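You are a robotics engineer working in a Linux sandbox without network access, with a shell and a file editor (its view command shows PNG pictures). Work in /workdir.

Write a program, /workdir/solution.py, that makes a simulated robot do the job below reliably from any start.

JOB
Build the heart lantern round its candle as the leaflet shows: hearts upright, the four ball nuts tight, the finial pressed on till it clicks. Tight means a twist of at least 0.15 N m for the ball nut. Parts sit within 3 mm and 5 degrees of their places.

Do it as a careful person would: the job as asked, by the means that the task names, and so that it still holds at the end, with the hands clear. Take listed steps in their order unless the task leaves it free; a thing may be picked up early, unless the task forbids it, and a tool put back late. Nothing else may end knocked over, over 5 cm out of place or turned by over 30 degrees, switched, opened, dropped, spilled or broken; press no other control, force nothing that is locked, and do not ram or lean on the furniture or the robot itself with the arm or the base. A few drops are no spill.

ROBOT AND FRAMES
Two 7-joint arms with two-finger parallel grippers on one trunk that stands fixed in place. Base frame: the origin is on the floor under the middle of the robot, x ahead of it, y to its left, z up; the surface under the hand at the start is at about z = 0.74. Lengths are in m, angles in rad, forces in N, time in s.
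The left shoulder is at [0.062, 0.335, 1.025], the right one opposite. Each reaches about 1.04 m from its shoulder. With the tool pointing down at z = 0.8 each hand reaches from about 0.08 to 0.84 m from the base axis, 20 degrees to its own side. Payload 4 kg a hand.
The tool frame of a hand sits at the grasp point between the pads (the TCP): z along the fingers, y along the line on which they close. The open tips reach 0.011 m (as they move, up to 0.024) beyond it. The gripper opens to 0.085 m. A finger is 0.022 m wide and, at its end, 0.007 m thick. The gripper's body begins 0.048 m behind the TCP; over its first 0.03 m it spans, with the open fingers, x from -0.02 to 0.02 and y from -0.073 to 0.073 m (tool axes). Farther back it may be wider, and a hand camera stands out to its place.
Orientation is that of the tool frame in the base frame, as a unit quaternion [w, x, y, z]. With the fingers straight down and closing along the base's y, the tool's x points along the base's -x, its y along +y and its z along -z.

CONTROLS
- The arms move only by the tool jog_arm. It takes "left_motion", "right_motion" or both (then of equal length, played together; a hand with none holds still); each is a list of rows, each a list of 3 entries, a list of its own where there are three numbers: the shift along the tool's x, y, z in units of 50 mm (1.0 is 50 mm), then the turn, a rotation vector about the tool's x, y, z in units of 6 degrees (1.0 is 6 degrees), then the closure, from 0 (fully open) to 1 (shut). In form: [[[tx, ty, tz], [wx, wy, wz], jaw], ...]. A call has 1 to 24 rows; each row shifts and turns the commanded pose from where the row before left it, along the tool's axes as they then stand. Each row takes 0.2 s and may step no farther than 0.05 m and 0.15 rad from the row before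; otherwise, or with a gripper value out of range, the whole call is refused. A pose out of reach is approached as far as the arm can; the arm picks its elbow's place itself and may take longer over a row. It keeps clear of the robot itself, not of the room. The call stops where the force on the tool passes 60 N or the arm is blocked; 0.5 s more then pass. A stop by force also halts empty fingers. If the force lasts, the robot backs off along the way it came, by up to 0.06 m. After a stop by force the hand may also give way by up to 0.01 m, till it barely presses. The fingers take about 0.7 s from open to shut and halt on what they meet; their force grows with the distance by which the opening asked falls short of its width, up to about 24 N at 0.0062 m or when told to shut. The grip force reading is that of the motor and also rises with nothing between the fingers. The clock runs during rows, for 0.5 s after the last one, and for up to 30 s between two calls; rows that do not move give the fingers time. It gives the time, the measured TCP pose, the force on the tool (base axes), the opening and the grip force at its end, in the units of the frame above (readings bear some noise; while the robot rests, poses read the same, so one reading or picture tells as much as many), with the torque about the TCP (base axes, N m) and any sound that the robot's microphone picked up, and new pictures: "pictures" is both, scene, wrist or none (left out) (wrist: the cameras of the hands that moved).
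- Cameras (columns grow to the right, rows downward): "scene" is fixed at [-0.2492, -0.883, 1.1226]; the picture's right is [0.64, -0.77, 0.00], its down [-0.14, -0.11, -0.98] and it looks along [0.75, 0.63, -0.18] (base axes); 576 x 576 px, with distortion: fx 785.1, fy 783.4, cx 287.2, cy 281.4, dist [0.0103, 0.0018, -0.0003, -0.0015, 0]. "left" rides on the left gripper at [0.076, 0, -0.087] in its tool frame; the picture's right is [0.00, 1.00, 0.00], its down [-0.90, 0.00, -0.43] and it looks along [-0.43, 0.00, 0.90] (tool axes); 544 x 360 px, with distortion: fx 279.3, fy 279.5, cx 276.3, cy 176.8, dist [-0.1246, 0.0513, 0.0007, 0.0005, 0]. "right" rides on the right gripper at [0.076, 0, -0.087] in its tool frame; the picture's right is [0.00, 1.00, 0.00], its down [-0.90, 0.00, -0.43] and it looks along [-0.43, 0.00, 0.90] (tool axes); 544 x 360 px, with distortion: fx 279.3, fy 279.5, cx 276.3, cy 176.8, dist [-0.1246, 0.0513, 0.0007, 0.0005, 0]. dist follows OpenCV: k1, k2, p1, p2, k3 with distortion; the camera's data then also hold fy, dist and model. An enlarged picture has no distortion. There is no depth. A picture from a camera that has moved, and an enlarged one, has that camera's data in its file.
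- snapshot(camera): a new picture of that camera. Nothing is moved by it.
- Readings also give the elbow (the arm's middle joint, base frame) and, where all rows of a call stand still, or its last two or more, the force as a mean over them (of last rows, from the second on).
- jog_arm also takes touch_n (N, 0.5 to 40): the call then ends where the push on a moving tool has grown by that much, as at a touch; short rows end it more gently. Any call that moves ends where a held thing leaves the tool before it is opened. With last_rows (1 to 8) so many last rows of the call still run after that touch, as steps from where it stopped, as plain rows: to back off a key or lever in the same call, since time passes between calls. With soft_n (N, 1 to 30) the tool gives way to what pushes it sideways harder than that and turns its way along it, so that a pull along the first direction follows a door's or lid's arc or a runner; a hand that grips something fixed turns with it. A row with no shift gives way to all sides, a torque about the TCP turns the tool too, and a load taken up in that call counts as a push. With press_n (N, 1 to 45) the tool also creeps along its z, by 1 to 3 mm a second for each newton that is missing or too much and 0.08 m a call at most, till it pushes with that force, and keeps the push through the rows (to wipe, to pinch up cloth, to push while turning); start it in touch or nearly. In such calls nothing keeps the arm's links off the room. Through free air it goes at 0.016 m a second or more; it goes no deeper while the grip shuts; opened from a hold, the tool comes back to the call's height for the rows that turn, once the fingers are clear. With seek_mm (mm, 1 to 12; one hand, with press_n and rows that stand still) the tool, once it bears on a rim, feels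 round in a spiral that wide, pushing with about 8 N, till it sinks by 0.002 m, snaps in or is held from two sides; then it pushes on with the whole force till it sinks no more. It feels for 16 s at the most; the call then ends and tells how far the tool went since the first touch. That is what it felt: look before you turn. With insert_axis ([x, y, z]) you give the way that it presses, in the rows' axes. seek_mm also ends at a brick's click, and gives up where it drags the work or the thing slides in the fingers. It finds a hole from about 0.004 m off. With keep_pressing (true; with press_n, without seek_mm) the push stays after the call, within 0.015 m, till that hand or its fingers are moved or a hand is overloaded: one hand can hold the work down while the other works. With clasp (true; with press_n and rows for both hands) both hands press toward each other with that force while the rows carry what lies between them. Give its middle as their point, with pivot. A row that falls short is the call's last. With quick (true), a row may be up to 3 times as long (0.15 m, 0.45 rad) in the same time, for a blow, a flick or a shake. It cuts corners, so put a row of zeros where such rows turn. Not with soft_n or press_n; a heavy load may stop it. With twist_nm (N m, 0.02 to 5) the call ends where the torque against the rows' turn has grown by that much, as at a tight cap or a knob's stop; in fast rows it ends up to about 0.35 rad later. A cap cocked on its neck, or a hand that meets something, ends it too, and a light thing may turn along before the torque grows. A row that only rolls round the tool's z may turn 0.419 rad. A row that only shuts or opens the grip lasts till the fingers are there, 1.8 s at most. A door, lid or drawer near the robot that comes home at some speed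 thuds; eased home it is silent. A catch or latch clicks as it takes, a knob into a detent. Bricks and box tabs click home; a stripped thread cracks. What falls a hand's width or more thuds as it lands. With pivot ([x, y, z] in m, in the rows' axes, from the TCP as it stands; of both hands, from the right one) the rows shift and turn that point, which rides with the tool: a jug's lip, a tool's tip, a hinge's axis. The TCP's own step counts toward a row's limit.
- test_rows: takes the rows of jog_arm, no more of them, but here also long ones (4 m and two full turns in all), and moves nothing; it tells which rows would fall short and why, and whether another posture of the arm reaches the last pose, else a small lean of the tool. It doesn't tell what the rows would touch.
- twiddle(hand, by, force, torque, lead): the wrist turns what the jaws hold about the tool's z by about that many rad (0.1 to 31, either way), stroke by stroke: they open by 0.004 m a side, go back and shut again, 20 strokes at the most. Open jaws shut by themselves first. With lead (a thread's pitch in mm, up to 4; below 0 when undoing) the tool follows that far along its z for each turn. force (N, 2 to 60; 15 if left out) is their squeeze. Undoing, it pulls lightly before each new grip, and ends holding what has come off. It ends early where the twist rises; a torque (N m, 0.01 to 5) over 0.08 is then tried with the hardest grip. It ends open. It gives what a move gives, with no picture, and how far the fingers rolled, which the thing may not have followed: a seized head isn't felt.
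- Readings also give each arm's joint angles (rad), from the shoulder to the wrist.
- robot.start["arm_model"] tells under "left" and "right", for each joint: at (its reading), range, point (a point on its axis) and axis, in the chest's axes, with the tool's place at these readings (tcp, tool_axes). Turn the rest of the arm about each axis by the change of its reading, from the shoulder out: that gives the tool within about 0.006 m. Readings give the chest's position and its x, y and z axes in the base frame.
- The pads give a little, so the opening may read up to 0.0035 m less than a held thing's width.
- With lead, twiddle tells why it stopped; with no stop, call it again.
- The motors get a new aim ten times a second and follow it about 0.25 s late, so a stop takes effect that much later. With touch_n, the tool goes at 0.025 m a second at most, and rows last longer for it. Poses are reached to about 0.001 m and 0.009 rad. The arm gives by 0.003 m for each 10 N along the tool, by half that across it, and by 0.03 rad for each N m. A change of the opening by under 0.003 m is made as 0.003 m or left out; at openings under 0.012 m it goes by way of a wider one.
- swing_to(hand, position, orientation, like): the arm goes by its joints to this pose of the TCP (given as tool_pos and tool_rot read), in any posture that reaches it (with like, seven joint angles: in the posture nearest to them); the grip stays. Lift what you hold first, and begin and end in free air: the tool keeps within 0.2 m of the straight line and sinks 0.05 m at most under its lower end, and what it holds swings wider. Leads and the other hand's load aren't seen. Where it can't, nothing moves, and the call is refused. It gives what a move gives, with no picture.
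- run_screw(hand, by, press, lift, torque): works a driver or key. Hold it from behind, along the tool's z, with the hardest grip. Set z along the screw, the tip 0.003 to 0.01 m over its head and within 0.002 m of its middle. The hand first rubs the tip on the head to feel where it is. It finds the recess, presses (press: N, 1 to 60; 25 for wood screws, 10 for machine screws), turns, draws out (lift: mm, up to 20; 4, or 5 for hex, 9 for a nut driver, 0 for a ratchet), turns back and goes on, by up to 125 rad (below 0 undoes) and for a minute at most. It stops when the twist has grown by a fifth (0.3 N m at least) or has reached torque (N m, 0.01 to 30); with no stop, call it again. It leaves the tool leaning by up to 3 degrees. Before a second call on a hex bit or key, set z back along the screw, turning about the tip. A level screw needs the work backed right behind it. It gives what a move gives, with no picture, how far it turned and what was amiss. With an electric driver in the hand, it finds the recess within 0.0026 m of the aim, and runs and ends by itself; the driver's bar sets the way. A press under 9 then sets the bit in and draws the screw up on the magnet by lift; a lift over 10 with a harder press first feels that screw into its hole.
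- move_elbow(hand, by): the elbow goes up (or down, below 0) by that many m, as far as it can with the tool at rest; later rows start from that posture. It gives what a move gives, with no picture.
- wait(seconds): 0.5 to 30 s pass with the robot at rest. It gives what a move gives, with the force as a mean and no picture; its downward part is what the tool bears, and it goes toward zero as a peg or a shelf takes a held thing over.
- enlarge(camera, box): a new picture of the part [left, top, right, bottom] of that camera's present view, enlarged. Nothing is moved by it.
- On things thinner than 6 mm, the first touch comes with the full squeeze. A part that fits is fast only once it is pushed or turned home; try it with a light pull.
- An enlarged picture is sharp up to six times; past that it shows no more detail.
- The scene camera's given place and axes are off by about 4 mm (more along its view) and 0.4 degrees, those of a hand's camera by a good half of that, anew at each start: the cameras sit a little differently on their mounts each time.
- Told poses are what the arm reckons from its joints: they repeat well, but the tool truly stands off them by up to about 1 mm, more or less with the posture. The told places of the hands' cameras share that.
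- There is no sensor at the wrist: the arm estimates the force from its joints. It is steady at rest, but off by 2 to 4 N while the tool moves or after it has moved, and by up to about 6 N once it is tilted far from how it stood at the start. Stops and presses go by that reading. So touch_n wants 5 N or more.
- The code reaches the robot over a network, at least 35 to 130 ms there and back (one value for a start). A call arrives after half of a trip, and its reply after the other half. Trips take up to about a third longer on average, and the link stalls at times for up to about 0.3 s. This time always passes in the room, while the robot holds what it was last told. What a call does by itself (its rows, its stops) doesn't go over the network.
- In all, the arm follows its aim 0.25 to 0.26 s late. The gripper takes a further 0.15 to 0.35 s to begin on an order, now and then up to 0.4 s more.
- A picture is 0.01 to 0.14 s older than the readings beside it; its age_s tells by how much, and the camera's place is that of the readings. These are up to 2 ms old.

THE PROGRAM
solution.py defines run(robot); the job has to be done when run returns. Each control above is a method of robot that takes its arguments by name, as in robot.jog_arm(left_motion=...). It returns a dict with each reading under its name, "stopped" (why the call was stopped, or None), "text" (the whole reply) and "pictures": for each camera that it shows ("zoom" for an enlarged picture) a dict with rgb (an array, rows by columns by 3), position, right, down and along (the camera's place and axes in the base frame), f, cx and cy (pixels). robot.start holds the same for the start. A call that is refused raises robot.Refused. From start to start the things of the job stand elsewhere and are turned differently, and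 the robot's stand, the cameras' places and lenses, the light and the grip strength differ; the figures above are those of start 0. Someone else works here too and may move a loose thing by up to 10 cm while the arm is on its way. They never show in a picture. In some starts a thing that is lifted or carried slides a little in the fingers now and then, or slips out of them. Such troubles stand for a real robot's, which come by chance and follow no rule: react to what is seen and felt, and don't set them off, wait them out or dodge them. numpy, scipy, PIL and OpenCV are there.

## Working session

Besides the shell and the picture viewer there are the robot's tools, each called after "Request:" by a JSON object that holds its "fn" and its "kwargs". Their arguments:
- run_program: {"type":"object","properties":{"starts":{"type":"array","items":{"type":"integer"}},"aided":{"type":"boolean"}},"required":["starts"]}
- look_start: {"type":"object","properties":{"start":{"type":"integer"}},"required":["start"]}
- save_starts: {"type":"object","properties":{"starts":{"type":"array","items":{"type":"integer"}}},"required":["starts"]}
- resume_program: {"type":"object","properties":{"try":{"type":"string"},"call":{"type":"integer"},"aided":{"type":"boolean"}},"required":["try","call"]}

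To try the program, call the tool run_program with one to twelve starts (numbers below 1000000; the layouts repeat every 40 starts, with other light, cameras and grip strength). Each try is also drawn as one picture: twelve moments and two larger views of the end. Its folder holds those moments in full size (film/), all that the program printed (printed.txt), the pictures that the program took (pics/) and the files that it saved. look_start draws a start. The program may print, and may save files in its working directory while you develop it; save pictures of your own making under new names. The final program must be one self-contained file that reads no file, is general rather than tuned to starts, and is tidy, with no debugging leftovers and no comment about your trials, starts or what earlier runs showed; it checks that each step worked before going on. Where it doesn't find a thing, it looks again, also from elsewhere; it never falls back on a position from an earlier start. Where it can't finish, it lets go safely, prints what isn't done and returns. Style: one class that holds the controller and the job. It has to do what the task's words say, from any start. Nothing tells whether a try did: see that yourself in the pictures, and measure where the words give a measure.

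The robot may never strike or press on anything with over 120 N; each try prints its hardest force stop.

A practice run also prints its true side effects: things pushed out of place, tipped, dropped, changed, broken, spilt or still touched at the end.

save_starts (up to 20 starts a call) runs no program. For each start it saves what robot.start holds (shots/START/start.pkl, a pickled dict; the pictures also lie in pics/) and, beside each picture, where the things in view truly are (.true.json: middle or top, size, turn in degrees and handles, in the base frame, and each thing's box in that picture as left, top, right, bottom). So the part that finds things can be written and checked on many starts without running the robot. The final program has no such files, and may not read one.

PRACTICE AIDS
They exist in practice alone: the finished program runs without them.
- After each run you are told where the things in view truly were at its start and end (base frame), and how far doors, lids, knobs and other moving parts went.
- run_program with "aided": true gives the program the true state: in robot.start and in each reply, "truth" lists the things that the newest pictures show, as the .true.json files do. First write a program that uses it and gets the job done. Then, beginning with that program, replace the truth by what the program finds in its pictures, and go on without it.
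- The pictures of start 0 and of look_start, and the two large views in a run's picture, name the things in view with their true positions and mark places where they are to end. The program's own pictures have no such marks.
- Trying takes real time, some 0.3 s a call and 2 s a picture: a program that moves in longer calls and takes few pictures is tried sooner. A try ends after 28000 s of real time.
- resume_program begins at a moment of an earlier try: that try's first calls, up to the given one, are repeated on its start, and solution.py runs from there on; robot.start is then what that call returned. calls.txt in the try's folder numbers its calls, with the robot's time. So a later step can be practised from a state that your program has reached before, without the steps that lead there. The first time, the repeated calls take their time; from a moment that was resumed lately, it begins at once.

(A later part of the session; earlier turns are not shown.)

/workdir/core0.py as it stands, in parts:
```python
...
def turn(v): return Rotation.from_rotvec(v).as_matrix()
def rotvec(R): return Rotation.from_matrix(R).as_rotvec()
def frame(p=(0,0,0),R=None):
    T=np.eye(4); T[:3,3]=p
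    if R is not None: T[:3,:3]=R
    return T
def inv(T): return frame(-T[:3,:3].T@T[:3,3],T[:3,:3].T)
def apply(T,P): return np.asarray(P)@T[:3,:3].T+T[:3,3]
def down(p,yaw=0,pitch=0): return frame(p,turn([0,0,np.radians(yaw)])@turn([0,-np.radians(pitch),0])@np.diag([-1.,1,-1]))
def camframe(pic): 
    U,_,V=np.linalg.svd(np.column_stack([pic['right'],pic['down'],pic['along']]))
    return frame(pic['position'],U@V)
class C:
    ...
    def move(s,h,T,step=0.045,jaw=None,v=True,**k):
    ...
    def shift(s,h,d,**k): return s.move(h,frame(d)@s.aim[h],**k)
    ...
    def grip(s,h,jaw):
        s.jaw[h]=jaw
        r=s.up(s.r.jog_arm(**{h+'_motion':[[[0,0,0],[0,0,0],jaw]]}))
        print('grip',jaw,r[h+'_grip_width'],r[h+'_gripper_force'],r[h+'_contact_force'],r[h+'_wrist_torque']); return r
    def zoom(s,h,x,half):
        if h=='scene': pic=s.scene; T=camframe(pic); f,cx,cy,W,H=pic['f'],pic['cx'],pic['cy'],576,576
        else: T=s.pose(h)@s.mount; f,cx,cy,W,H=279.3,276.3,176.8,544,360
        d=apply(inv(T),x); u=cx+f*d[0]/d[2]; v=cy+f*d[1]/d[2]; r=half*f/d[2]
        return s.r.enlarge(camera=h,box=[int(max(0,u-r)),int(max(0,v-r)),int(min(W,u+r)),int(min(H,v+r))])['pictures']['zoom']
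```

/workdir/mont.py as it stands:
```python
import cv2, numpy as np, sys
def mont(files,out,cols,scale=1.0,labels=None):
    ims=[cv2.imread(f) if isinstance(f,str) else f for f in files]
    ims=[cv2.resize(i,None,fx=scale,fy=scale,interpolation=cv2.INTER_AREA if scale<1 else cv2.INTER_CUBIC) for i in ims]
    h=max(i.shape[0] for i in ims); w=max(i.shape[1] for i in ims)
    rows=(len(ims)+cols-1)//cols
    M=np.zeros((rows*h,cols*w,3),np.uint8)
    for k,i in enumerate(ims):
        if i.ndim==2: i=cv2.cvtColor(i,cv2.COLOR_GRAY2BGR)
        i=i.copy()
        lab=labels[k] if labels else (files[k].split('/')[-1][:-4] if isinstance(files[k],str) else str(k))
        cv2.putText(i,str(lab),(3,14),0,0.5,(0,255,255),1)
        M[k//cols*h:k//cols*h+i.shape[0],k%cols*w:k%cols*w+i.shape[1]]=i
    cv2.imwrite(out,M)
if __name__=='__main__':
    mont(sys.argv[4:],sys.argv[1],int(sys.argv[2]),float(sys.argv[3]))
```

View /workdir/v/a.png

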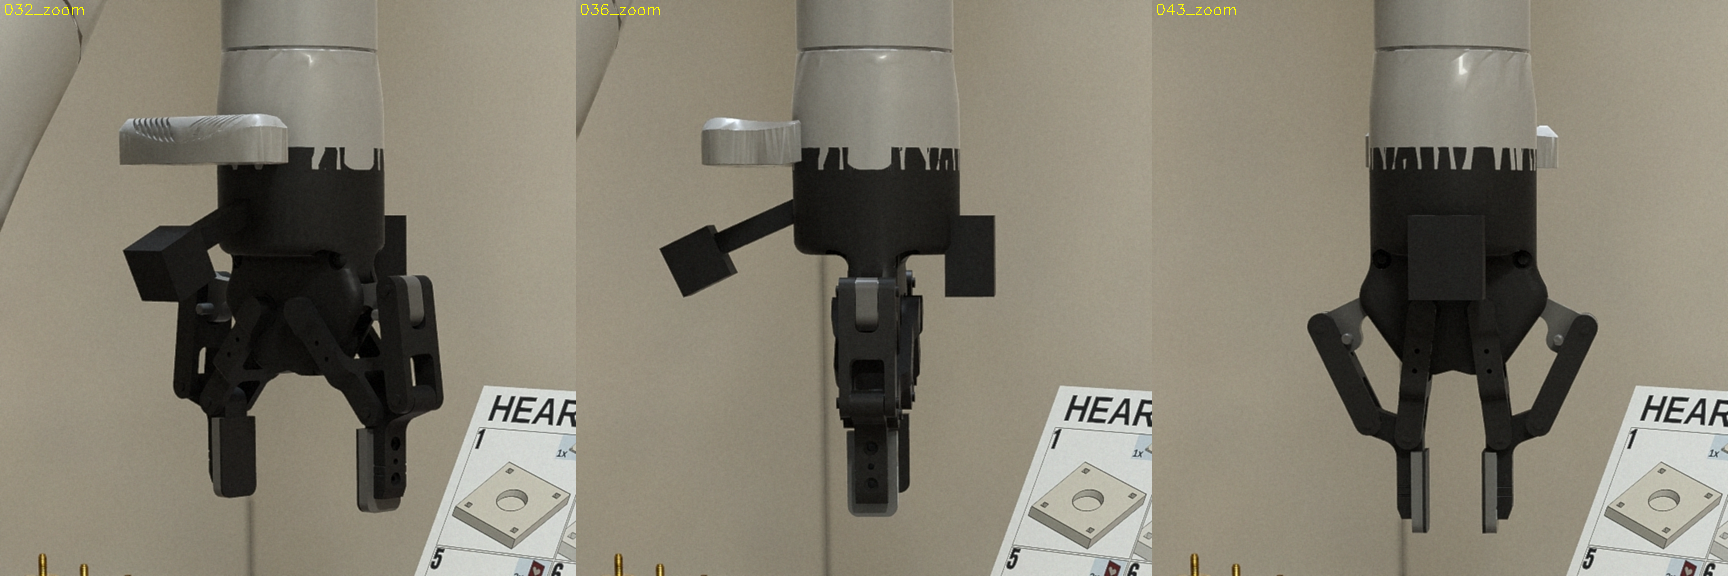

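View /workdir/v/b.png

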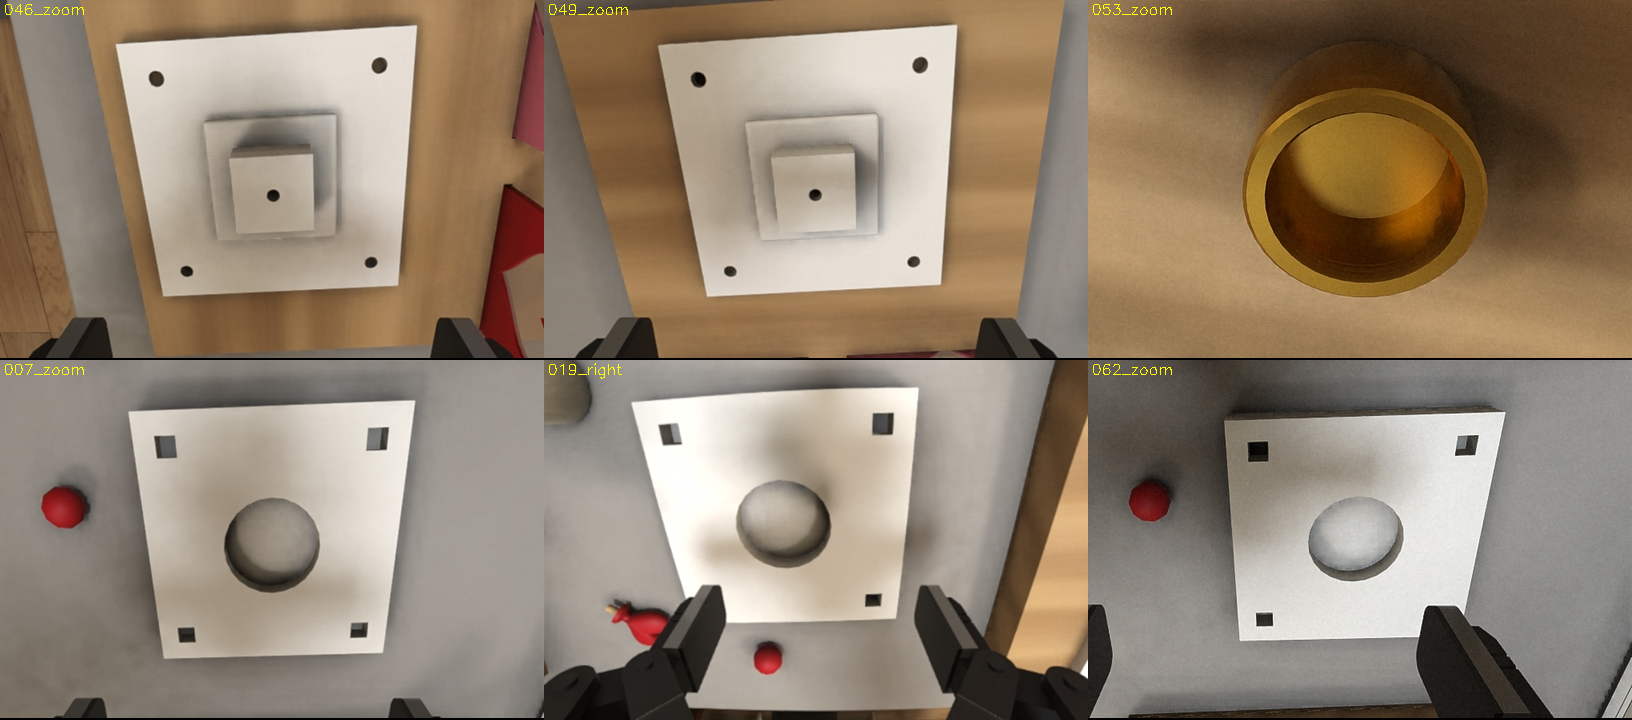

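```bash
cd /workdir; cat > vis0.py <<'E'
import json, glob, numpy as np, cv2
from core0 import *
from scipy.optimize import least_squares
from scipy.ndimage import map_coordinates
def load(path):
    j=json.load(open(path[:-4]+'.json')); j['rgb']=cv2.imread(path)[:,:,::-1].copy(); return j
def mkview(pic):
    v=NS(rgb=pic['rgb'],told=camframe(pic),f=np.array([pic['f'],pic.get('fy',pic['f'])]),c=np.array([pic['cx'],pic['cy']]),dist=np.array(pic.get('dist',[0]*5),float))
    v.T=v.told; v.gray=cv2.GaussianBlur(cv2.cvtColor(v.rgb,cv2.COLOR_RGB2GRAY).astype(np.float32),(0,0),0.8); return v
def project(v,P,T=None):
    Q=apply(inv(v.T if T is None else T),P); xy=Q[...,:2]/np.maximum(Q[...,2:],1e-3)
    k1,k2,p1,p2,k3=v.dist; x,y=xy[...,0],xy[...,1]; r2=x*x+y*y; g=1+k1*r2+k2*r2*r2+k3*r2**3
    return np.stack([x*g+2*p1*x*y+p2*(r2+2*x*x),y*g+p1*(r2+2*y*y)+2*p2*x*y],-1)*v.f+v.c
def ortho(v,z,c,half,res,img=None):
    g=np.arange(-half,half+res/2,res); X,Y=np.meshgrid(c[0]-g,c[1]-g,indexing='ij')
    uv=project(v,np.stack([X,Y,np.full_like(X,z)],-1)).astype(np.float32)
    return cv2.remap(v.rgb if img is None else img,uv[...,0],uv[...,1],cv2.INTER_LINEAR)
def square(c,half,z,n,sign=1,frac=0.8):
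    P=[];N=[]
    for a in range(4):
        d=np.array([np.cos(a*np.pi/2),np.sin(a*np.pi/2),0]); t=np.array([-d[1],d[0],0])
        for s in np.linspace(-frac,frac,n): P.append(np.array([c[0],c[1],z])+half*(d+s*t)); N.append(sign*d)
    return np.array(P),np.array(N)
def circle(c,r,z,n,sign=1):
    a=np.arange(n)*2*np.pi/n; d=np.stack([np.cos(a),np.sin(a),0*a],1); return np.array([c[0],c[1],z])+r*d,sign*d
def find_edges(v,P,N,reach,T=None):
    Tn=np.cross([0,0,1],N)
    u=project(v,P,T); t=project(v,P+1e-4*Tn,T)-u; t/=np.linalg.norm(t,axis=1)[:,None]
    n=np.stack([t[:,1],-t[:,0]],1); n*=np.sign(((project(v,P+1e-4*N,T)-u)*n).sum(1))[:,None]
    s=np.arange(-reach-1,reach+1.01,0.5)
    prof=np.mean([map_coordinates(v.gray,(u[:,None]+k*t[:,None]+s[None,:,None]*n[:,None])[...,::-1].transpose(2,0,1),order=1,cval=np.nan) for k in(-1,0,1)],0)
    g=np.nan_to_num(prof[:,:-2]-prof[:,2:]); s=s[1:-1]
    i=np.clip(np.argmax(g,1),1,len(s)-2); k=np.arange(len(P)); a,b,c=g[k,i-1],g[k,i],g[k,i+1]
    off=s[i]+0.5*np.clip(0.5*(a-c)/np.minimum(a-2*b+c,-1e-6),-1,1)
    ok=(b>4)&(i>1)&(i<len(s)-2)
    return u+off[:,None]*n,n,ok
E
cat > t1.py <<'E'
from vis0 import *
D='runs/005_start0/pics/'
def model(x):
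    parts=[square((0,0),x[0],0,25),circle((0,0),x[3],0,40,-1)]+[square((a*x[1],b*x[1]),x[2],0,3,-1,0.5) for a in(-1,1) for b in(-1,1)]
    return np.vstack([p[0] for p in parts]),np.vstack([p[1] for p in parts])
def run(names,free):
    V=[mkview(load(D+n+'.png')) for n in names]
    x=np.array([0.653,-0.019,0.758,np.radians(92), 0,0,0,0,0,0, .072,.055,.0055,.0275])
    def parts(x):
        B=frame(x[:3],turn([0,0,x[3]])); P,N=model(x[10:]); return apply(B,P),N@B[:3,:3].T,frame(x[4:7],turn(x[7:10]))
    for reach in(10,6,4,3,3):
        P,N,F=parts(x); M=[find_edges(v,P,N,reach,v.told@F) for v in V]
        def res(y,split=False):
            z=x.copy(); z[free]=y; P,N,F=parts(z)
            r=[(((project(v,P,v.told@F)-m)*n).sum(1)/v.f[0]*220)[ok] for v,(m,n,ok) in zip(V,M)]
            return r if split else np.concatenate(r)
        o=least_squares(res,x[free],loss='soft_l1',f_scale=0.15,x_scale=1e-3); x[free]=o.x
    print(np.round(x[:3]*1000,2),round(np.degrees(x[3]),2),'cam',np.round(x[4:7]*1000,2),np.round(np.degrees(x[7:10]),3),'dims',np.round(x[10:]*1000,2),'res',[round(float(np.median(abs(r))),2) for r in res(o.x,True)])
    return x
Z='003 007 010 014 017 020 024 027'.split(); S='002 006 009 013 016 019 023 026'.split()
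run([z+'_zoom' for z in Z],[0,1,3,4,5,6,7,8,9,10,11,12,13])
run([z+'_right' for z in S],[0,1,3,4,5,6,7,8,9,10,11,12,13])
run([z+'_zoom' for z in Z],[0,1,3,4,5,6,7,8,9,12,13])
run([z+'_zoom' for z in Z[:4]],[0,1,3,4,5,6,7,8,9,12,13])
run([z+'_zoom' for z in Z[4:]],[0,1,3,4,5,6,7,8,9,12,13])
run([z+'_zoom' for z in '059 062 066 069'.split()],[0,1,3,4,5,6,7,8,9,12,13])
tool=[[0.6402,-0.0394,0.9004],[0.6404,-0.04,0.8999],[0.6403,-0.0407,0.9],[0.6401,-0.0402,0.8998],[0.6408,-0.0406,0.8209],[0.6404,-0.0403,0.8203],[0.6401,-0.0412,0.8197],[0.6402,-0.0405,0.8205]]
for z,t in zip(Z,tool): print(np.round(apply(inv(camframe(load(D+z+'_zoom.png'))),t)*1000,2))
E
python3 t1.py
```

```text
[652.31 -18.64 758.  ] 94.56 cam [-2.96 -1.6  -0.44] [-0.021  0.979 -2.306] dims [72.02 55.04  5.29 27.63] res [0.05, 0.1, 0.06, 0.05, 0.06, 0.11, 0.08, 0.11]
[648.63 -17.11 758.  ] 103.62 cam [-15.27  -0.48   0.75] [ -0.077   4.956 -10.465] dims [71.85 54.88  5.24 27.56] res [0.15, 0.13, 0.08, 0.09, 0.14, 0.12, 0.1, 0.08]
[652.35 -18.67 758.  ] 94.43 cam [-2.79 -1.59 -0.39] [-0.016  0.925 -2.194] dims [72.   55.    5.29 27.62] res [0.06, 0.11, 0.06, 0.06, 0.07, 0.12, 0.07, 0.12]
[655.27 -20.7  758.  ] 86.48 cam [ 8.11 -2.08 -0.38] [-0.182 -2.521  4.981] dims [72.   55.    5.28 27.63] res [0.06, 0.08, 0.07, 0.05]
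[658.69 -23.57 758.  ] 76.02 cam [21.86  0.82  1.05] [-0.128 -7.015 14.41 ] dims [72.   55.    5.28 27.64] res [0.05, 0.08, 0.08, 0.06]
[662.28  -0.85 758.  ] 108.97 cam [-22.28   1.45   2.62] [ -0.182   7.345 -15.537] dims [72.   55.    5.36 27.73] res [0.13, 0.06, 0.06, 0.09]
[  0.48  31.94 110.08]
[  0.23  30.95 110.78]
[ -0.18  31.02 110.83]
[ -0.26  31.5  110.81]
[ -0.66  31.57 110.56]
[-9.0000e-02  3.0860e+01  1.1089e+02]
[ -0.14  31.38 111.52]
[  0.24  31.47 111.23]
```

```bash
cd /workdir; cat >> t1.py <<'E'
print()
Ms=[]
for z,zz,y in zip(Z,[.9]*4+[.82]*4,(0,-90,-180,-270,-270,-180,-90,0)):
    M=inv(down([0.64,-0.04,zz],y))@camframe(load(D+z+'_zoom.png')); Ms.append(M)
M0=frame([0.0758,0,-0.0866],np.column_stack([[0,1,0],[-.9026,0,-.4305],[-.4305,0,.9026]]))
for M in Ms:
    E=M@inv(M0); print(np.round(E[:3,3]*1000,2),np.round(np.degrees(rotvec(E[:3,:3])),2))
import pickle
A=[]
for i in range(20):
    s=pickle.load(open(f'shots/{i}/start.pkl','rb'))
    for h in('left','right'):
        q=s[h+'_tool_rot'];T=frame(s[h+'_tool_pos'],Rotation.from_quat([*q[1:],q[0]]).as_matrix())
        M=inv(T)@camframe(s['pictures'][h]); A.append([*M[:3,3]*1000,*np.degrees(rotvec(M[:3,:3]@M0[:3,:3].T))])
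print(np.round(np.mean(A,0),3),np.round(np.std(A,0),3))
E
python3 t1.py | tail -10
```

```text
[0.22 0.12 0.59] [ 0.1   0.14 -0.06]
[-0.18  0.17  0.03] [ 0.26 -0.05 -0.12]
[ 0.21  0.88 -0.08] [ 0.18 -0.06 -0.11]
[0.53 0.15 0.34] [ 0.11 -0.04 -0.17]
[ 0.89 -0.14 -0.49] [ 0.1  -0.07 -0.23]
[ 0.19  0.39 -0.51] [-0.23 -0.01 -0.03]
[-0.67  0.24 -0.25] [-0.27 -0.11  0.13]
[ 0.29 -0.74 -0.74] [ 0.02 -0.34 -0.07]
[ 7.5733e+01  7.1000e-02 -8.6619e+01  1.0000e-03  2.4000e-02  1.0000e-02] [0.468 0.549 0.194 0.052 0.053 0.064]
```

```bash
cd /workdir
cat >> core0.py <<'E'
    def see(s,h):
        r=s.r.snapshot(camera=h); return r
    def truth(s,r,name): return [t for t in r['truth'] if name in t['name']]
def tip(w): return 0.011+np.sqrt(.0575**2-(w/2-.0057)**2)-.044
def jaw(w): return float(np.clip(1-w/0.0853,0,1))
E
cat > solution.py <<'E'
import sys; sys.path.insert(0,'/workdir')
from core0 import *
def run(robot):
    c=C(robot); c.scene=robot.start['pictures']['scene']; h='left'
    T=robot.start
    b=c.truth(T,'base')[0]; B=np.array(b['centre']); yaw=(b['yaw']+45)%90-45
    print(b)
    c.move('right',down([0.45,-0.35,1.05],0))
    R=turn([0,0,np.radians(yaw)])
    g=B+R@[0,0.046,0]
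    c.move(h,down([g[0],g[1],0.95],yaw-180+179.9),jaw=jaw(0.066))
    c.move(h,down([g[0],g[1],0.80],yaw))
    c.move(h,down([g[0],g[1],0.755],yaw),touch_n=8)
    c.shift(h,[0,0,0.0025]); c.grip(h,1); c.zoom('scene',B,0.12)
    z=c.aim[h][2,3]
    c.move(h,down([0.53,0.046,z],0),step=0.01)
    c.grip(h,jaw(0.066)); c.shift(h,[0,0,0.15]); r=c.see(h); b=c.truth(r,'base')[0]; print(b); B=np.array(b['centre'])
    cup=np.array(c.truth(T,'cup')[0]['centre'])
    c.move(h,down([cup[0],cup[1],0.93],-45),jaw=jaw(0.075))
    c.move(h,down([cup[0],cup[1],0.772+tip(0.054)],-45)); c.grip(h,1)
    c.shift(h,[0,0,0.1]); c.see(h)
    c.move(h,down([B[0]+0.0015,B[1],0.89],-45)); c.move(h,down([B[0]+0.0015,B[1],0.801],-45))
    r=c.move(h,c.aim[h],press_n=10,seek_mm=4); print(r['text'][-400:])
    c.grip(h,jaw(0.075)); c.shift(h,[0,0,0.14]); r=c.see(h); print(c.truth(r,'cup'),c.truth(r,'base'))
    ca=np.array(c.truth(T,'candle')[1 if 'cup' in c.truth(T,'candle')[0]['name'] else 0]['centre'])
    c.move(h,down([ca[0],ca[1],0.93],-30),jaw=jaw(0.065))
    c.move(h,down([ca[0],ca[1],0.822],-30)); c.grip(h,1)
    c.shift(h,[0,0,0.07]); c.see(h)
    c.move(h,down([B[0]+0.0015,B[1],0.89],-30)); c.move(h,down([B[0]+0.0015,B[1],0.85],-30)); c.see(h)
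    r=c.move(h,c.aim[h],press_n=10,seek_mm=4)
    c.grip(h,jaw(0.065)); c.shift(h,[0,0,0.14]); r=c.see(h); print(c.truth(r,'candle'),c.truth(r,'base'))
    posts=sorted(c.truth(T,'post'),key=lambda t:t['centre'][1]); print([p['centre'] for p in posts])
    for p,(sx,sy),gy,py in zip(posts,[(1,-1),(-1,-1)],(0,-90),(0,0)):
        P=np.array(p['centre']); y0=p['yaw']+90
        c.move(h,down([P[0],P[1],0.95],y0+gy),jaw=jaw(0.04)); c.see(h)
        c.move(h,down([P[0],P[1],0.878],y0+gy)); c.grip(h,1)
        c.shift(h,[0,0,0.03],step=0.01); c.zoom(h,c.aim[h][:3,3]-[0,0,0.12],0.04); c.zoom('scene',c.aim[h][:3,3]-[0,0,0.12],0.04)
        H=B+[sx*0.055,sy*0.055,0]
        c.shift(h,[0,0,0.05])
        c.move(h,down([H[0],H[1],0.958],py)); c.move(h,down([H[0],H[1],0.897],py)); c.zoom(h,[H[0],H[1],0.76],0.03); c.zoom('scene',[H[0],H[1],0.76],0.04)
        r=c.move(h,c.aim[h],press_n=15,seek_mm=4); c.zoom('scene',[H[0],H[1],0.76],0.04)
        r=c.move(h,c.aim[h],press_n=35); c.zoom('scene',[H[0],H[1],0.76],0.04)
        c.grip(h,jaw(0.04)); c.shift(h,[0,0,0.08]); r=c.see(h); print(c.truth(r,'post'),c.truth(r,'base'))
    print('real',time.time()-c.t0)
E
```

```text
(no output)
```

Request:
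{"fn": "run_program", "kwargs": {"starts": [1], "aided": true}}

```text
start 1: the program crashed; ended at 124 s after 64 calls; force stops 0; side effects: none; picture: runs/006_start1/film.png
truly, at the start (base frame, m): lantern base middle [0.563, -0.055, 0.749], turned -108.0 degrees; corner post middle [0.651, 0.381, 0.821], turned -91.0 degrees; red heart panel middle [0.679, -0.27, 0.807], turned -93.0 degrees; corner post middle [0.65, 0.323, 0.821], turned -91.0 degrees; pink heart panel middle [0.672, -0.398, 0.807], turned -93.0 degrees; corner post middle [0.648, 0.265, 0.821], turned -91.0 degrees; red heart panel middle [0.617, -0.395, 0.807], turned -93.0 degrees; corner post middle [0.647, 0.207, 0.821], turned -91.0 degrees; pink heart panel middle [0.624, -0.268, 0.807], turned -93.0 degrees; gold candle cup middle [0.554, 0.296, 0.769], turned -91.0 degrees; battery pillar candle middle [0.556, 0.376, 0.799], turned -91.0 degrees; lantern roof middle [0.489, -0.325, 0.787], turned -93.0 degrees; ball nut middle [0.377, 0.24, 0.751], turned 86.0 degrees; ball nut middle [0.657, 0.459, 0.751], turned -107.0 degrees; ball nut middle [0.441, -0.03, 0.751], turned 80.0 degrees; ball nut middle [0.382, 0.05, 0.751], turned 29.0 degrees
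truly, at the end (base frame, m): lantern base middle [0.537, -0.008, 0.749], turned -94.0 degrees; corner post middle [0.651, 0.381, 0.821], turned -91.0 degrees; red heart panel middle [0.679, -0.27, 0.807], turned -93.0 degrees; corner post middle [0.65, 0.323, 0.821], turned -91.0 degrees; pink heart panel middle [0.672, -0.398, 0.807], turned -93.0 degrees; corner post middle [0.648, 0.265, 0.821], turned -91.0 degrees; red heart panel middle [0.617, -0.395, 0.807], turned -93.0 degrees; corner post middle [0.675, -0.033, 0.756], turned 14.0 degrees; pink heart panel middle [0.624, -0.268, 0.807], turned -93.0 degrees; gold candle cup middle [0.536, -0.009, 0.759], turned -94.0 degrees; battery pillar candle middle [0.536, -0.01, 0.793], turned -92.0 degrees; lantern roof middle [0.489, -0.325, 0.787], turned -93.0 degrees; ball nut middle [0.377, 0.24, 0.751], turned 86.0 degrees; ball nut middle [0.657, 0.459, 0.751], turned -107.0 degrees; ball nut middle [0.441, -0.03, 0.751], turned 80.0 degrees; ball nut middle [0.382, 0.05, 0.751], turned 29.0 degrees
94.0, 'tilt': 0, 'foot_top_z': [0.74, 0.758]}]
t114.4 l [0.6207 0.1303 0.9471] e [ -27.3 -134.7   -2.9] [-0.08  0.25 38.13] F [1.1, 0.3, 0.1] M [0.12, 0.14, 0.09] w 0.0401 q [-0.04  1.39 -2.02  1.02  1.65  2.05  3.06]  {'left hand out of reach, approached as far as the arm can': 'row 8 (row 8: joint 6, 7 at its end (1 is at the shoulder); short by 0.028 m and 0.14 rad)'}
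t115.6 l [0.6208 0.1303 0.8751] e [ -27.2 -134.7   -2.9] [ 0.08  0.08 38.13] F [0.8, 0.6, -1.9] M [0.16, 0.13, 0.16] w 0.0401 q [-0.12  1.42 -1.8   1.14  1.52  1.84  3.02]  
grip 1 0.0 22.8 [0.8, 0.6, -1.9] [0.16, 0.13, 0.13]
t118.5 l [0.6208 0.1303 0.9051] e [ -27.2 -134.7   -2.9] [ 0.08  0.08 38.13] F [2.3, 0.7, -0.7] M [0.17, 0.31, -0.11] w 0.0 q [-0.11  1.33 -1.72  1.09  1.42  1.82  3.05]  
t120.6 l [0.6205 0.1307 0.9551] e [ -27.5 -134.3   -2.9] [-0.08 -0.08 38.54] F [1.9, 0.5, 0.5] M [0.2, 0.33, -0.13] w 0.0 q [-0.04  1.37 -2.01  1.01  1.63  2.05  3.06]  
t122.8 l [ 0.6509 -0.0388  0.9547] e [174.9  19.2  -3.3] [-0.34 -0.11 -9.76] F [2.1, -0.1, -1.6] M [0.18, 0.44, -0.1] w 0.0 q [ 0.56  1.26 -1.53  0.03  1.52  1.88  2.72]  {'left hand out of reach, approached as far as the arm can': 'row 6 (row 6: joint 4 at its end (1 is at the shoulder); short by 0.011 m and 0.052 rad)'}
t124.2 l [ 0.651  -0.0386  0.8941] e [175.   19.4  -2.9] [-0.11 -0.23 -9.76] F [-0.5, 0.7, -0.2] M [0.06, -0.04, -0.06] w 0.0 q [ 0.39  1.33 -1.54  0.41  1.45  1.78  2.5 ]  
Traceback (most recent call last):
  File "solution.py", line 40, in run
    c.move(h,down([H[0],H[1],0.958],py)); c.move(h,down([H[0],H[1],0.897],py)); c.zoom(h,[H[0],H[1],0.76],0.03); c.zoom('scene',[H[0],H[1],0.76],0.04)
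                                                                                ~~~~~~^^^^^^^^^^^^^^^^^^^^^^^^^
  File "/workdir/core0.py", line 56, in zoom
    return s.r.enlarge(camera=h,box=[int(max(0,u-r)),int(max(0,v-r)),int(min(W,u+r)),int(min(H,v+r))])['pictures']['zoom']
           ~~~~~~~~~~~^^^^^^^^^^^^^^^^^^^^^^^^^^^^^^^^^^^^^^^^^^^^^^^^^^^^^^^^^^^^^^^^^^^^^^^^^^^^^^^^
Refused: -86 is not a number from 0 to 360
```

```bash
cd /workdir; D=$(ls -d runs/* | tail -1); sed -e 's/ q \[[^]]*\]//' -e "s/'size': \[[^]]*\], //g" $D/printed.txt | cut -c1-330 | grep -v '^left_\|^right_\|^chest'; ls $D/pics/*.png | xargs -n1 basename | tr '\n' ' '
```

```text
{'name': 'lantern base', 'centre': [0.563, -0.055, 0.749], 'yaw': -108.0, 'tilt': 0, 'foot_top_z': [0.74, 0.758]}
t1.8 r [ 0.4489 -0.3497  1.0504] e [-1.1  0.3  0.4] [ 0.34 -0.11  0.11] F [-0.7, 0.9, 0.4] M [-0.27, -0.03, -0.06] w 0.0852  
t3.9 l [ 0.5774 -0.0117  0.9499] e [ 0.2 -0.4 -0.1] [0.02 0.11 0.15] F [2.8, -0.3, -0.9] M [0.17, 0.57, 0.01] w 0.0665  
t5.3 l [ 0.5771 -0.012   0.7999] e [-0.1 -0.7 -0.1] [0.02 0.11 0.05] F [2.0, 0.3, 0.4] M [0.02, 0.42, -0.08] w 0.0665  
t8.0 l [ 0.5767 -0.0123  0.7623] e [-0.5 -1.   7.3] [-0.21  0.15 -0.06] F [1.1, 0.9, 1.3] M [-0.02, 0.3, 0.04] w 0.0665 stopped in row 2 (left hand): the force on the tool changed by as much as was asked; the commanded pose now lies on the row's line, as far along as the tool got {'stopped in row 2 (left hand)': "the force on th
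t8.9 l [ 0.5768 -0.0121  0.7647] e [ 0.1  0.2 -0.1] [ 0.11 -0.02 -0.  ] F [1.6, -0.2, -1.9] M [0.13, 0.3, -0.2] w 0.0665  
grip 1 0.0463 29.6 [2.2, 1.4, 4.1] [0.29, 0.12, -0.11]
t13.4 l [0.5307 0.045  0.7668] e [ 0.7 -1.   2. ] [-0.34 -0.46  0.11] F [3.2, -0.9, 2.4] M [-0.17, 0.09, -0.22] w 0.0463  
grip 0.22626025791324733 0.0655 0.1 [2.2, 0.4, -1.1] [0.12, 0.16, -0.18]
t17.2 l [0.5302 0.047  0.9141] e [ 0.2  1.  -0.7] [ 0.11 -0.11  0.11] F [2.7, -0.8, -0.5] M [0.25, 0.41, -0.06] w 0.0655  
{'name': 'lantern base', 'centre': [0.531, -0.003, 0.749], 'yaw': -90.0, 'tilt': 0, 'foot_top_z': [0.74, 0.758]}
t20.3 l [0.5535 0.2958 0.9298] e [-0.5 -0.2 -0.2] [ 0.36 -0.03  0.08] F [0.8, 1.1, -0.8] M [0.11, 0.24, -0.09] w 0.0749  
t22.6 l [0.5538 0.2973 0.7922] e [-0.2  1.3 -0.2] [0.26 0.02 0.08] F [1.4, 0.2, 0.0] M [0.11, 0.24, 0.11] w 0.0749  
grip 1 0.0523 29.1 [1.3, 0.3, -0.1] [0.11, 0.25, 0.1]
t26.0 l [0.5537 0.2964 0.8928] e [-0.3  0.4  0.4] [0.26 0.02 0.08] F [1.8, -0.4, -1.6] M [0.24, 0.16, -0.11] w 0.0523  
t28.3 l [ 0.5323 -0.0026  0.8887] e [-0.2  0.4 -1.3] [ 0.11 -0.04  0.08] F [1.3, 0.4, -2.5] M [0.14, 0.16, -0.08] w 0.0523  
t29.3 l [ 0.5323 -0.0024  0.8002] e [-0.2  0.6 -0.8] [ 0.17 -0.19  0.08] F [1.1, 0.4, -1.0] M [0.15, 0.09, -0.06] w 0.0523  
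t47.5 l [ 0.5317 -0.0015  0.7802] e [ -0.8   1.5 -20.8] [-0.04 -0.11 -1.16] F [0.3, 0.8, 7.0] M [0.0, 0.07, 0.12] w 0.0521  {'the left tool went since the first touch': [-0.0003, 0.0006, -0.0023]}
8]
left joints allow a turn about the tool's z of: [0.524, -6.283]
the left tool went since the first touch: [-0.0003, 0.0006, -0.0023]
grip 0.1207502930832357 0.0751 0.0 [0.9, 0.4, -2.3] [0.1, 0.2, 0.14]
t50.9 l [ 0.5312 -0.0015  0.9159] e [-0.5  0.  -4.3] [0.25 0.02 1.13] F [1.4, 2.5, 1.2] M [-0.17, 0.29, -0.02] w 0.0751  
[{'name': 'gold candle cup', 'centre': [0.532, -0.002, 0.759], 'yaw': -91.0, 'tilt': 0, 'foot_top_z': [0.745, 0.774]}] [{'name': 'lantern base', 'centre': [0.532, -0.003, 0.749], 'yaw': -94.0, 'tilt': 0, 'foot_top_z': [0.74, 0.758]}]
t54.2 l [0.5477 0.376  0.927 ] e [-8.3  0.  -3. ] [0.31 0.27 0.93] F [1.5, -0.9, -0.9] M [0.37, 0.27, 0.06] w 0.0653  
t55.4 l [0.5482 0.373  0.8197] e [-7.8 -3.  -2.3] [ 0.47 -0.01  0.82] F [0.2, 0.4, -0.4] M [0.09, 0.18, 0.06] w 0.0653  {'the left upper arm leant on something, up to 15 N': ''}
grip 1 0.0396 30.2 [0.1, 1.0, 0.3] [0.07, -0.01, 0.04]
t59.1 l [0.5478 0.3768 0.8888] e [-8.2  0.8 -3.2] [ 0.33 -0.09  1.18] F [2.0, 1.1, -1.1] M [0.02, 0.44, -0.08] w 0.0396  {'the left upper arm leant on something, up to 25 N': ''}
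t62.5 l [ 0.5326 -0.0021  0.8857] e [ 0.1  0.9 -4.3] [ 0.19 -0.17  1.18] F [1.1, 0.8, -1.3] M [0.07, 0.09, -0.18] w 0.0396  
t64.0 l [ 0.532  -0.0031  0.8458] e [-0.5 -0.1 -4.2] [ 0.3  -0.2   1.18] F [1.3, 0.0, -0.9] M [0.06, 0.25, -0.09] w 0.0396  
t72.5 l [ 0.5315 -0.0074  0.8122] e [ -1.   -4.4 -37.8] [ 0.47 -0.01  1.18] F [2.2, 0.1, -0.3] M [0.05, 0.28, 0.07] w 0.0396 stopped in row 1 (left hand): it sank and bears again, or is held from two sides; the commanded pose is now the measured one {'the left tool went since the first touch': [-0.0005, -0.0039, -0.0257], 'stopp
grip 0.2379835873388042 0.0653 0.0 [2.1, 0.2, -0.4] [0.03, 0.26, 0.07]
t76.1 l [ 0.5325 -0.0071  0.9515] e [ 1.   0.3 -0.7] [ 0.    0.   -0.14] F [-0.6, 0.5, 0.0] M [0.13, -0.02, -0.03] w 0.0653  
[{'name': 'gold candle cup', 'centre': [0.536, -0.009, 0.759], 'yaw': -94.0, 'tilt': 0, 'foot_top_z': [0.745, 0.774]}, {'name': 'battery pillar candle', 'centre': [0.536, -0.01, 0.793], 'yaw': -92.0, 'tilt': 0, 'foot_top_z': [0.749, 0.838]}] [{'name': 'lantern base', 'centre': [0.536, -0.008, 0.749], 'yaw': -94.0, 'tilt': 0, 'fo
[[0.647, 0.207, 0.821], [0.648, 0.265, 0.821], [0.65, 0.323, 0.821], [0.651, 0.381, 0.821]]
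t78.8 l [0.6471 0.2059 0.9502] e [ 0.1 -1.1  0.2] [ 0.11 -0.   -0.15] F [1.3, 0.8, -1.2] M [0.02, 0.21, -0.08] w 0.0403  
t80.0 l [0.6473 0.2062 0.8783] e [ 0.3 -0.8  0.3] [ 0.11 -0.   -0.15] F [1.2, -0.4, 0.4] M [0.14, 0.19, -0.01] w 0.0403  
grip 1 0.018 29.6 [1.2, -1.2, 0.0] [0.35, 0.18, -0.06]
t83.6 l [0.6475 0.2066 0.9082] e [ 0.5 -0.4  0.2] [ 0.    0.   -0.15] F [1.5, 0.2, -2.0] M [0.17, 0.34, -0.05] w 0.018  
t85.0 l [0.647  0.2069 0.9581] e [ 0.  -0.1  0.1] [ 0.12  0.11 -0.15] F [1.1, 1.1, -0.4] M [-0.02, 0.23, -0.07] w 0.018  
t87.8 l [ 0.5869 -0.0574  0.9585] e [0.9 0.6 0.5] [-0.23 -0.34 -0.11] F [0.8, 0.1, -1.7] M [0.19, 0.32, -0.06] w 0.018  
t89.5 l [ 0.5863 -0.0587  0.8968] e [ 0.3 -0.7 -0.2] [ 0.   -0.23 -0.11] F [0.9, -1.4, 0.2] M [0.41, 0.24, -0.02] w 0.018  
t107.3 l [ 0.5867 -0.0586  0.8906] e [ 0.7 -0.6 -6.4] [ 0.   -0.34 -1.03] F [0.4, 1.1, 8.6] M [0.15, 0.46, 0.04] w 0.018  {'the left tool went since the first touch': [0.0005, -0.0002, -0.0019]}
t108.3 l [ 0.5871 -0.0586  0.8904] e [ 0.4  0.  -0.2] [-0.23 -0.23  1.15] F [0.5, 1.1, 14.2] M [0.21, 0.34, 0.04] w 0.018  
grip 0.5310668229777257 0.0401 0.0 [1.4, 0.3, -0.6] [0.12, 0.26, 0.07]
t111.2 l [ 0.5871 -0.0581  0.9597] e [  0.    0.5 -10.7] [0.34 0.23 0.  ] F [1.7, 1.9, -0.2] M [-0.05, 0.28, 0.12] w 0.0401  
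[{'name': 'corner post', 'centre': [0.651, 0.381, 0.821], 'yaw': -91.0, 'tilt': 0, 'foot_top_z': [0.743, 0.899]}, {'name': 'corner post', 'centre': [0.65, 0.323, 0.821], 'yaw': -91.0, 'tilt': 0, 'foot_top_z': [0.743, 0.899]}, {'name': 'corner post', 'centre': [0.648, 0.265, 0.821], 'yaw': -91.0, 'tilt': 0, 'foot_top_z': [0.743, 
t114.4 l [0.6207 0.1303 0.9471] e [ -27.3 -134.7   -2.9] [-0.08  0.25 38.13] F [1.1, 0.3, 0.1] M [0.12, 0.14, 0.09] w 0.0401  {'left hand out of reach, approached as far as the arm can': 'row 8 (row 8: joint 6, 7 at its end (1 is at the shoulder); short by 0.028 m and 0.14 rad)'}
t115.6 l [0.6208 0.1303 0.8751] e [ -27.2 -134.7   -2.9] [ 0.08  0.08 38.13] F [0.8, 0.6, -1.9] M [0.16, 0.13, 0.16] w 0.0401  
grip 1 0.0 22.8 [0.8, 0.6, -1.9] [0.16, 0.13, 0.13]
t118.5 l [0.6208 0.1303 0.9051] e [ -27.2 -134.7   -2.9] [ 0.08  0.08 38.13] F [2.3, 0.7, -0.7] M [0.17, 0.31, -0.11] w 0.0  
t120.6 l [0.6205 0.1307 0.9551] e [ -27.5 -134.3   -2.9] [-0.08 -0.08 38.54] F [1.9, 0.5, 0.5] M [0.2, 0.33, -0.13] w 0.0  
t122.8 l [ 0.6509 -0.0388  0.9547] e [174.9  19.2  -3.3] [-0.34 -0.11 -9.76] F [2.1, -0.1, -1.6] M [0.18, 0.44, -0.1] w 0.0  {'left hand out of reach, approached as far as the arm can': 'row 6 (row 6: joint 4 at its end (1 is at the shoulder); short by 0.011 m and 0.052 rad)'}
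t124.2 l [ 0.651  -0.0386  0.8941] e [175.   19.4  -2.9] [-0.11 -0.23 -9.76] F [-0.5, 0.7, -0.2] M [0.06, -0.04, -0.06] w 0.0  
Traceback (most recent call last):
  File "solution.py", line 40, in run
    c.move(h,down([H[0],H[1],0.958],py)); c.move(h,down([H[0],H[1],0.897],py)); c.zoom(h,[H[0],H[1],0.76],0.03); c.zoom('scene',[H[0],H[1],0.76],0.04)
                                                                                ~~~~~~^^^^^^^^^^^^^^^^^^^^^^^^^
  File "/workdir/core0.py", line 56, in zoom
    return s.r.enlarge(camera=h,box=[int(max(0,u-r)),int(max(0,v-r)),int(min(W,u+r)),int(min(H,v+r))])['pictures']['zoom']
           ~~~~~~~~~~~^^^^^^^^^^^^^^^^^^^^^^^^^^^^^^^^^^^^^^^^^^^^^^^^^^^^^^^^^^^^^^^^^^^^^^^^^^^^^^^^
Refused: -86 is not a number from 0 to 360
000_left.png 000_right.png 000_scene.png 009_zoom.png 014_left.png 020_left.png 028_left.png 034_left.png 038_left.png 043_left.png 046_left.png 050_zoom.png 051_zoom.png 057_zoom.png 058_zoom.png 061_zoom.png 063_zoom.png 066_left.png 069_left.png 073_zoom.png 074_zoom.png 
```

```bash
cd /workdir; P=runs/006_start1/pics; python3 mont.py v/a.png 4 0.75 $P/009_zoom.png $P/020_left.png $P/028_left.png $P/038_left.png $P/050_zoom.png $P/051_zoom.png $P/057_zoom.png $P/058_zoom.png $P/061_zoom.png $P/063_zoom.png $P/066_left.png runs/006_start1/film/05*.png; grep -n "leant\|^t47\|^t54" runs/006_start1/printed.txt | cut -c1-200
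```

```text
18:t47.5 l [ 0.5317 -0.0015  0.7802] e [ -0.8   1.5 -20.8] [-0.04 -0.11 -1.16] F [0.3, 0.8, 7.0] M [0.0, 0.07, 0.12] w 0.0521 q [ 0.11  1.25 -1.19  1.32  1.15  1.31  2.64]  {'the left tool went since 
31:t54.2 l [0.5477 0.376  0.927 ] e [-8.3  0.  -3. ] [0.31 0.27 0.93] F [1.5, -0.9, -0.9] M [0.37, 0.27, 0.06] w 0.0653 q [-0.75  0.98 -1.4   1.51  0.97  1.48  2.97]  
32:t55.4 l [0.5482 0.373  0.8197] e [-7.8 -3.  -2.3] [ 0.47 -0.01  0.82] F [0.2, 0.4, -0.4] M [0.09, 0.18, 0.06] w 0.0653 q [-0.73  1.13 -1.3   1.64  1.14  1.3   2.86]  {'the left upper arm leant on s
34:t59.1 l [0.5478 0.3768 0.8888] e [-8.2  0.8 -3.2] [ 0.33 -0.09  1.18] F [2.0, 1.1, -1.1] M [0.02, 0.44, -0.08] w 0.0396 q [-0.75  1.03 -1.36  1.57  1.02  1.4   2.93]  {'the left upper arm leant on 
```

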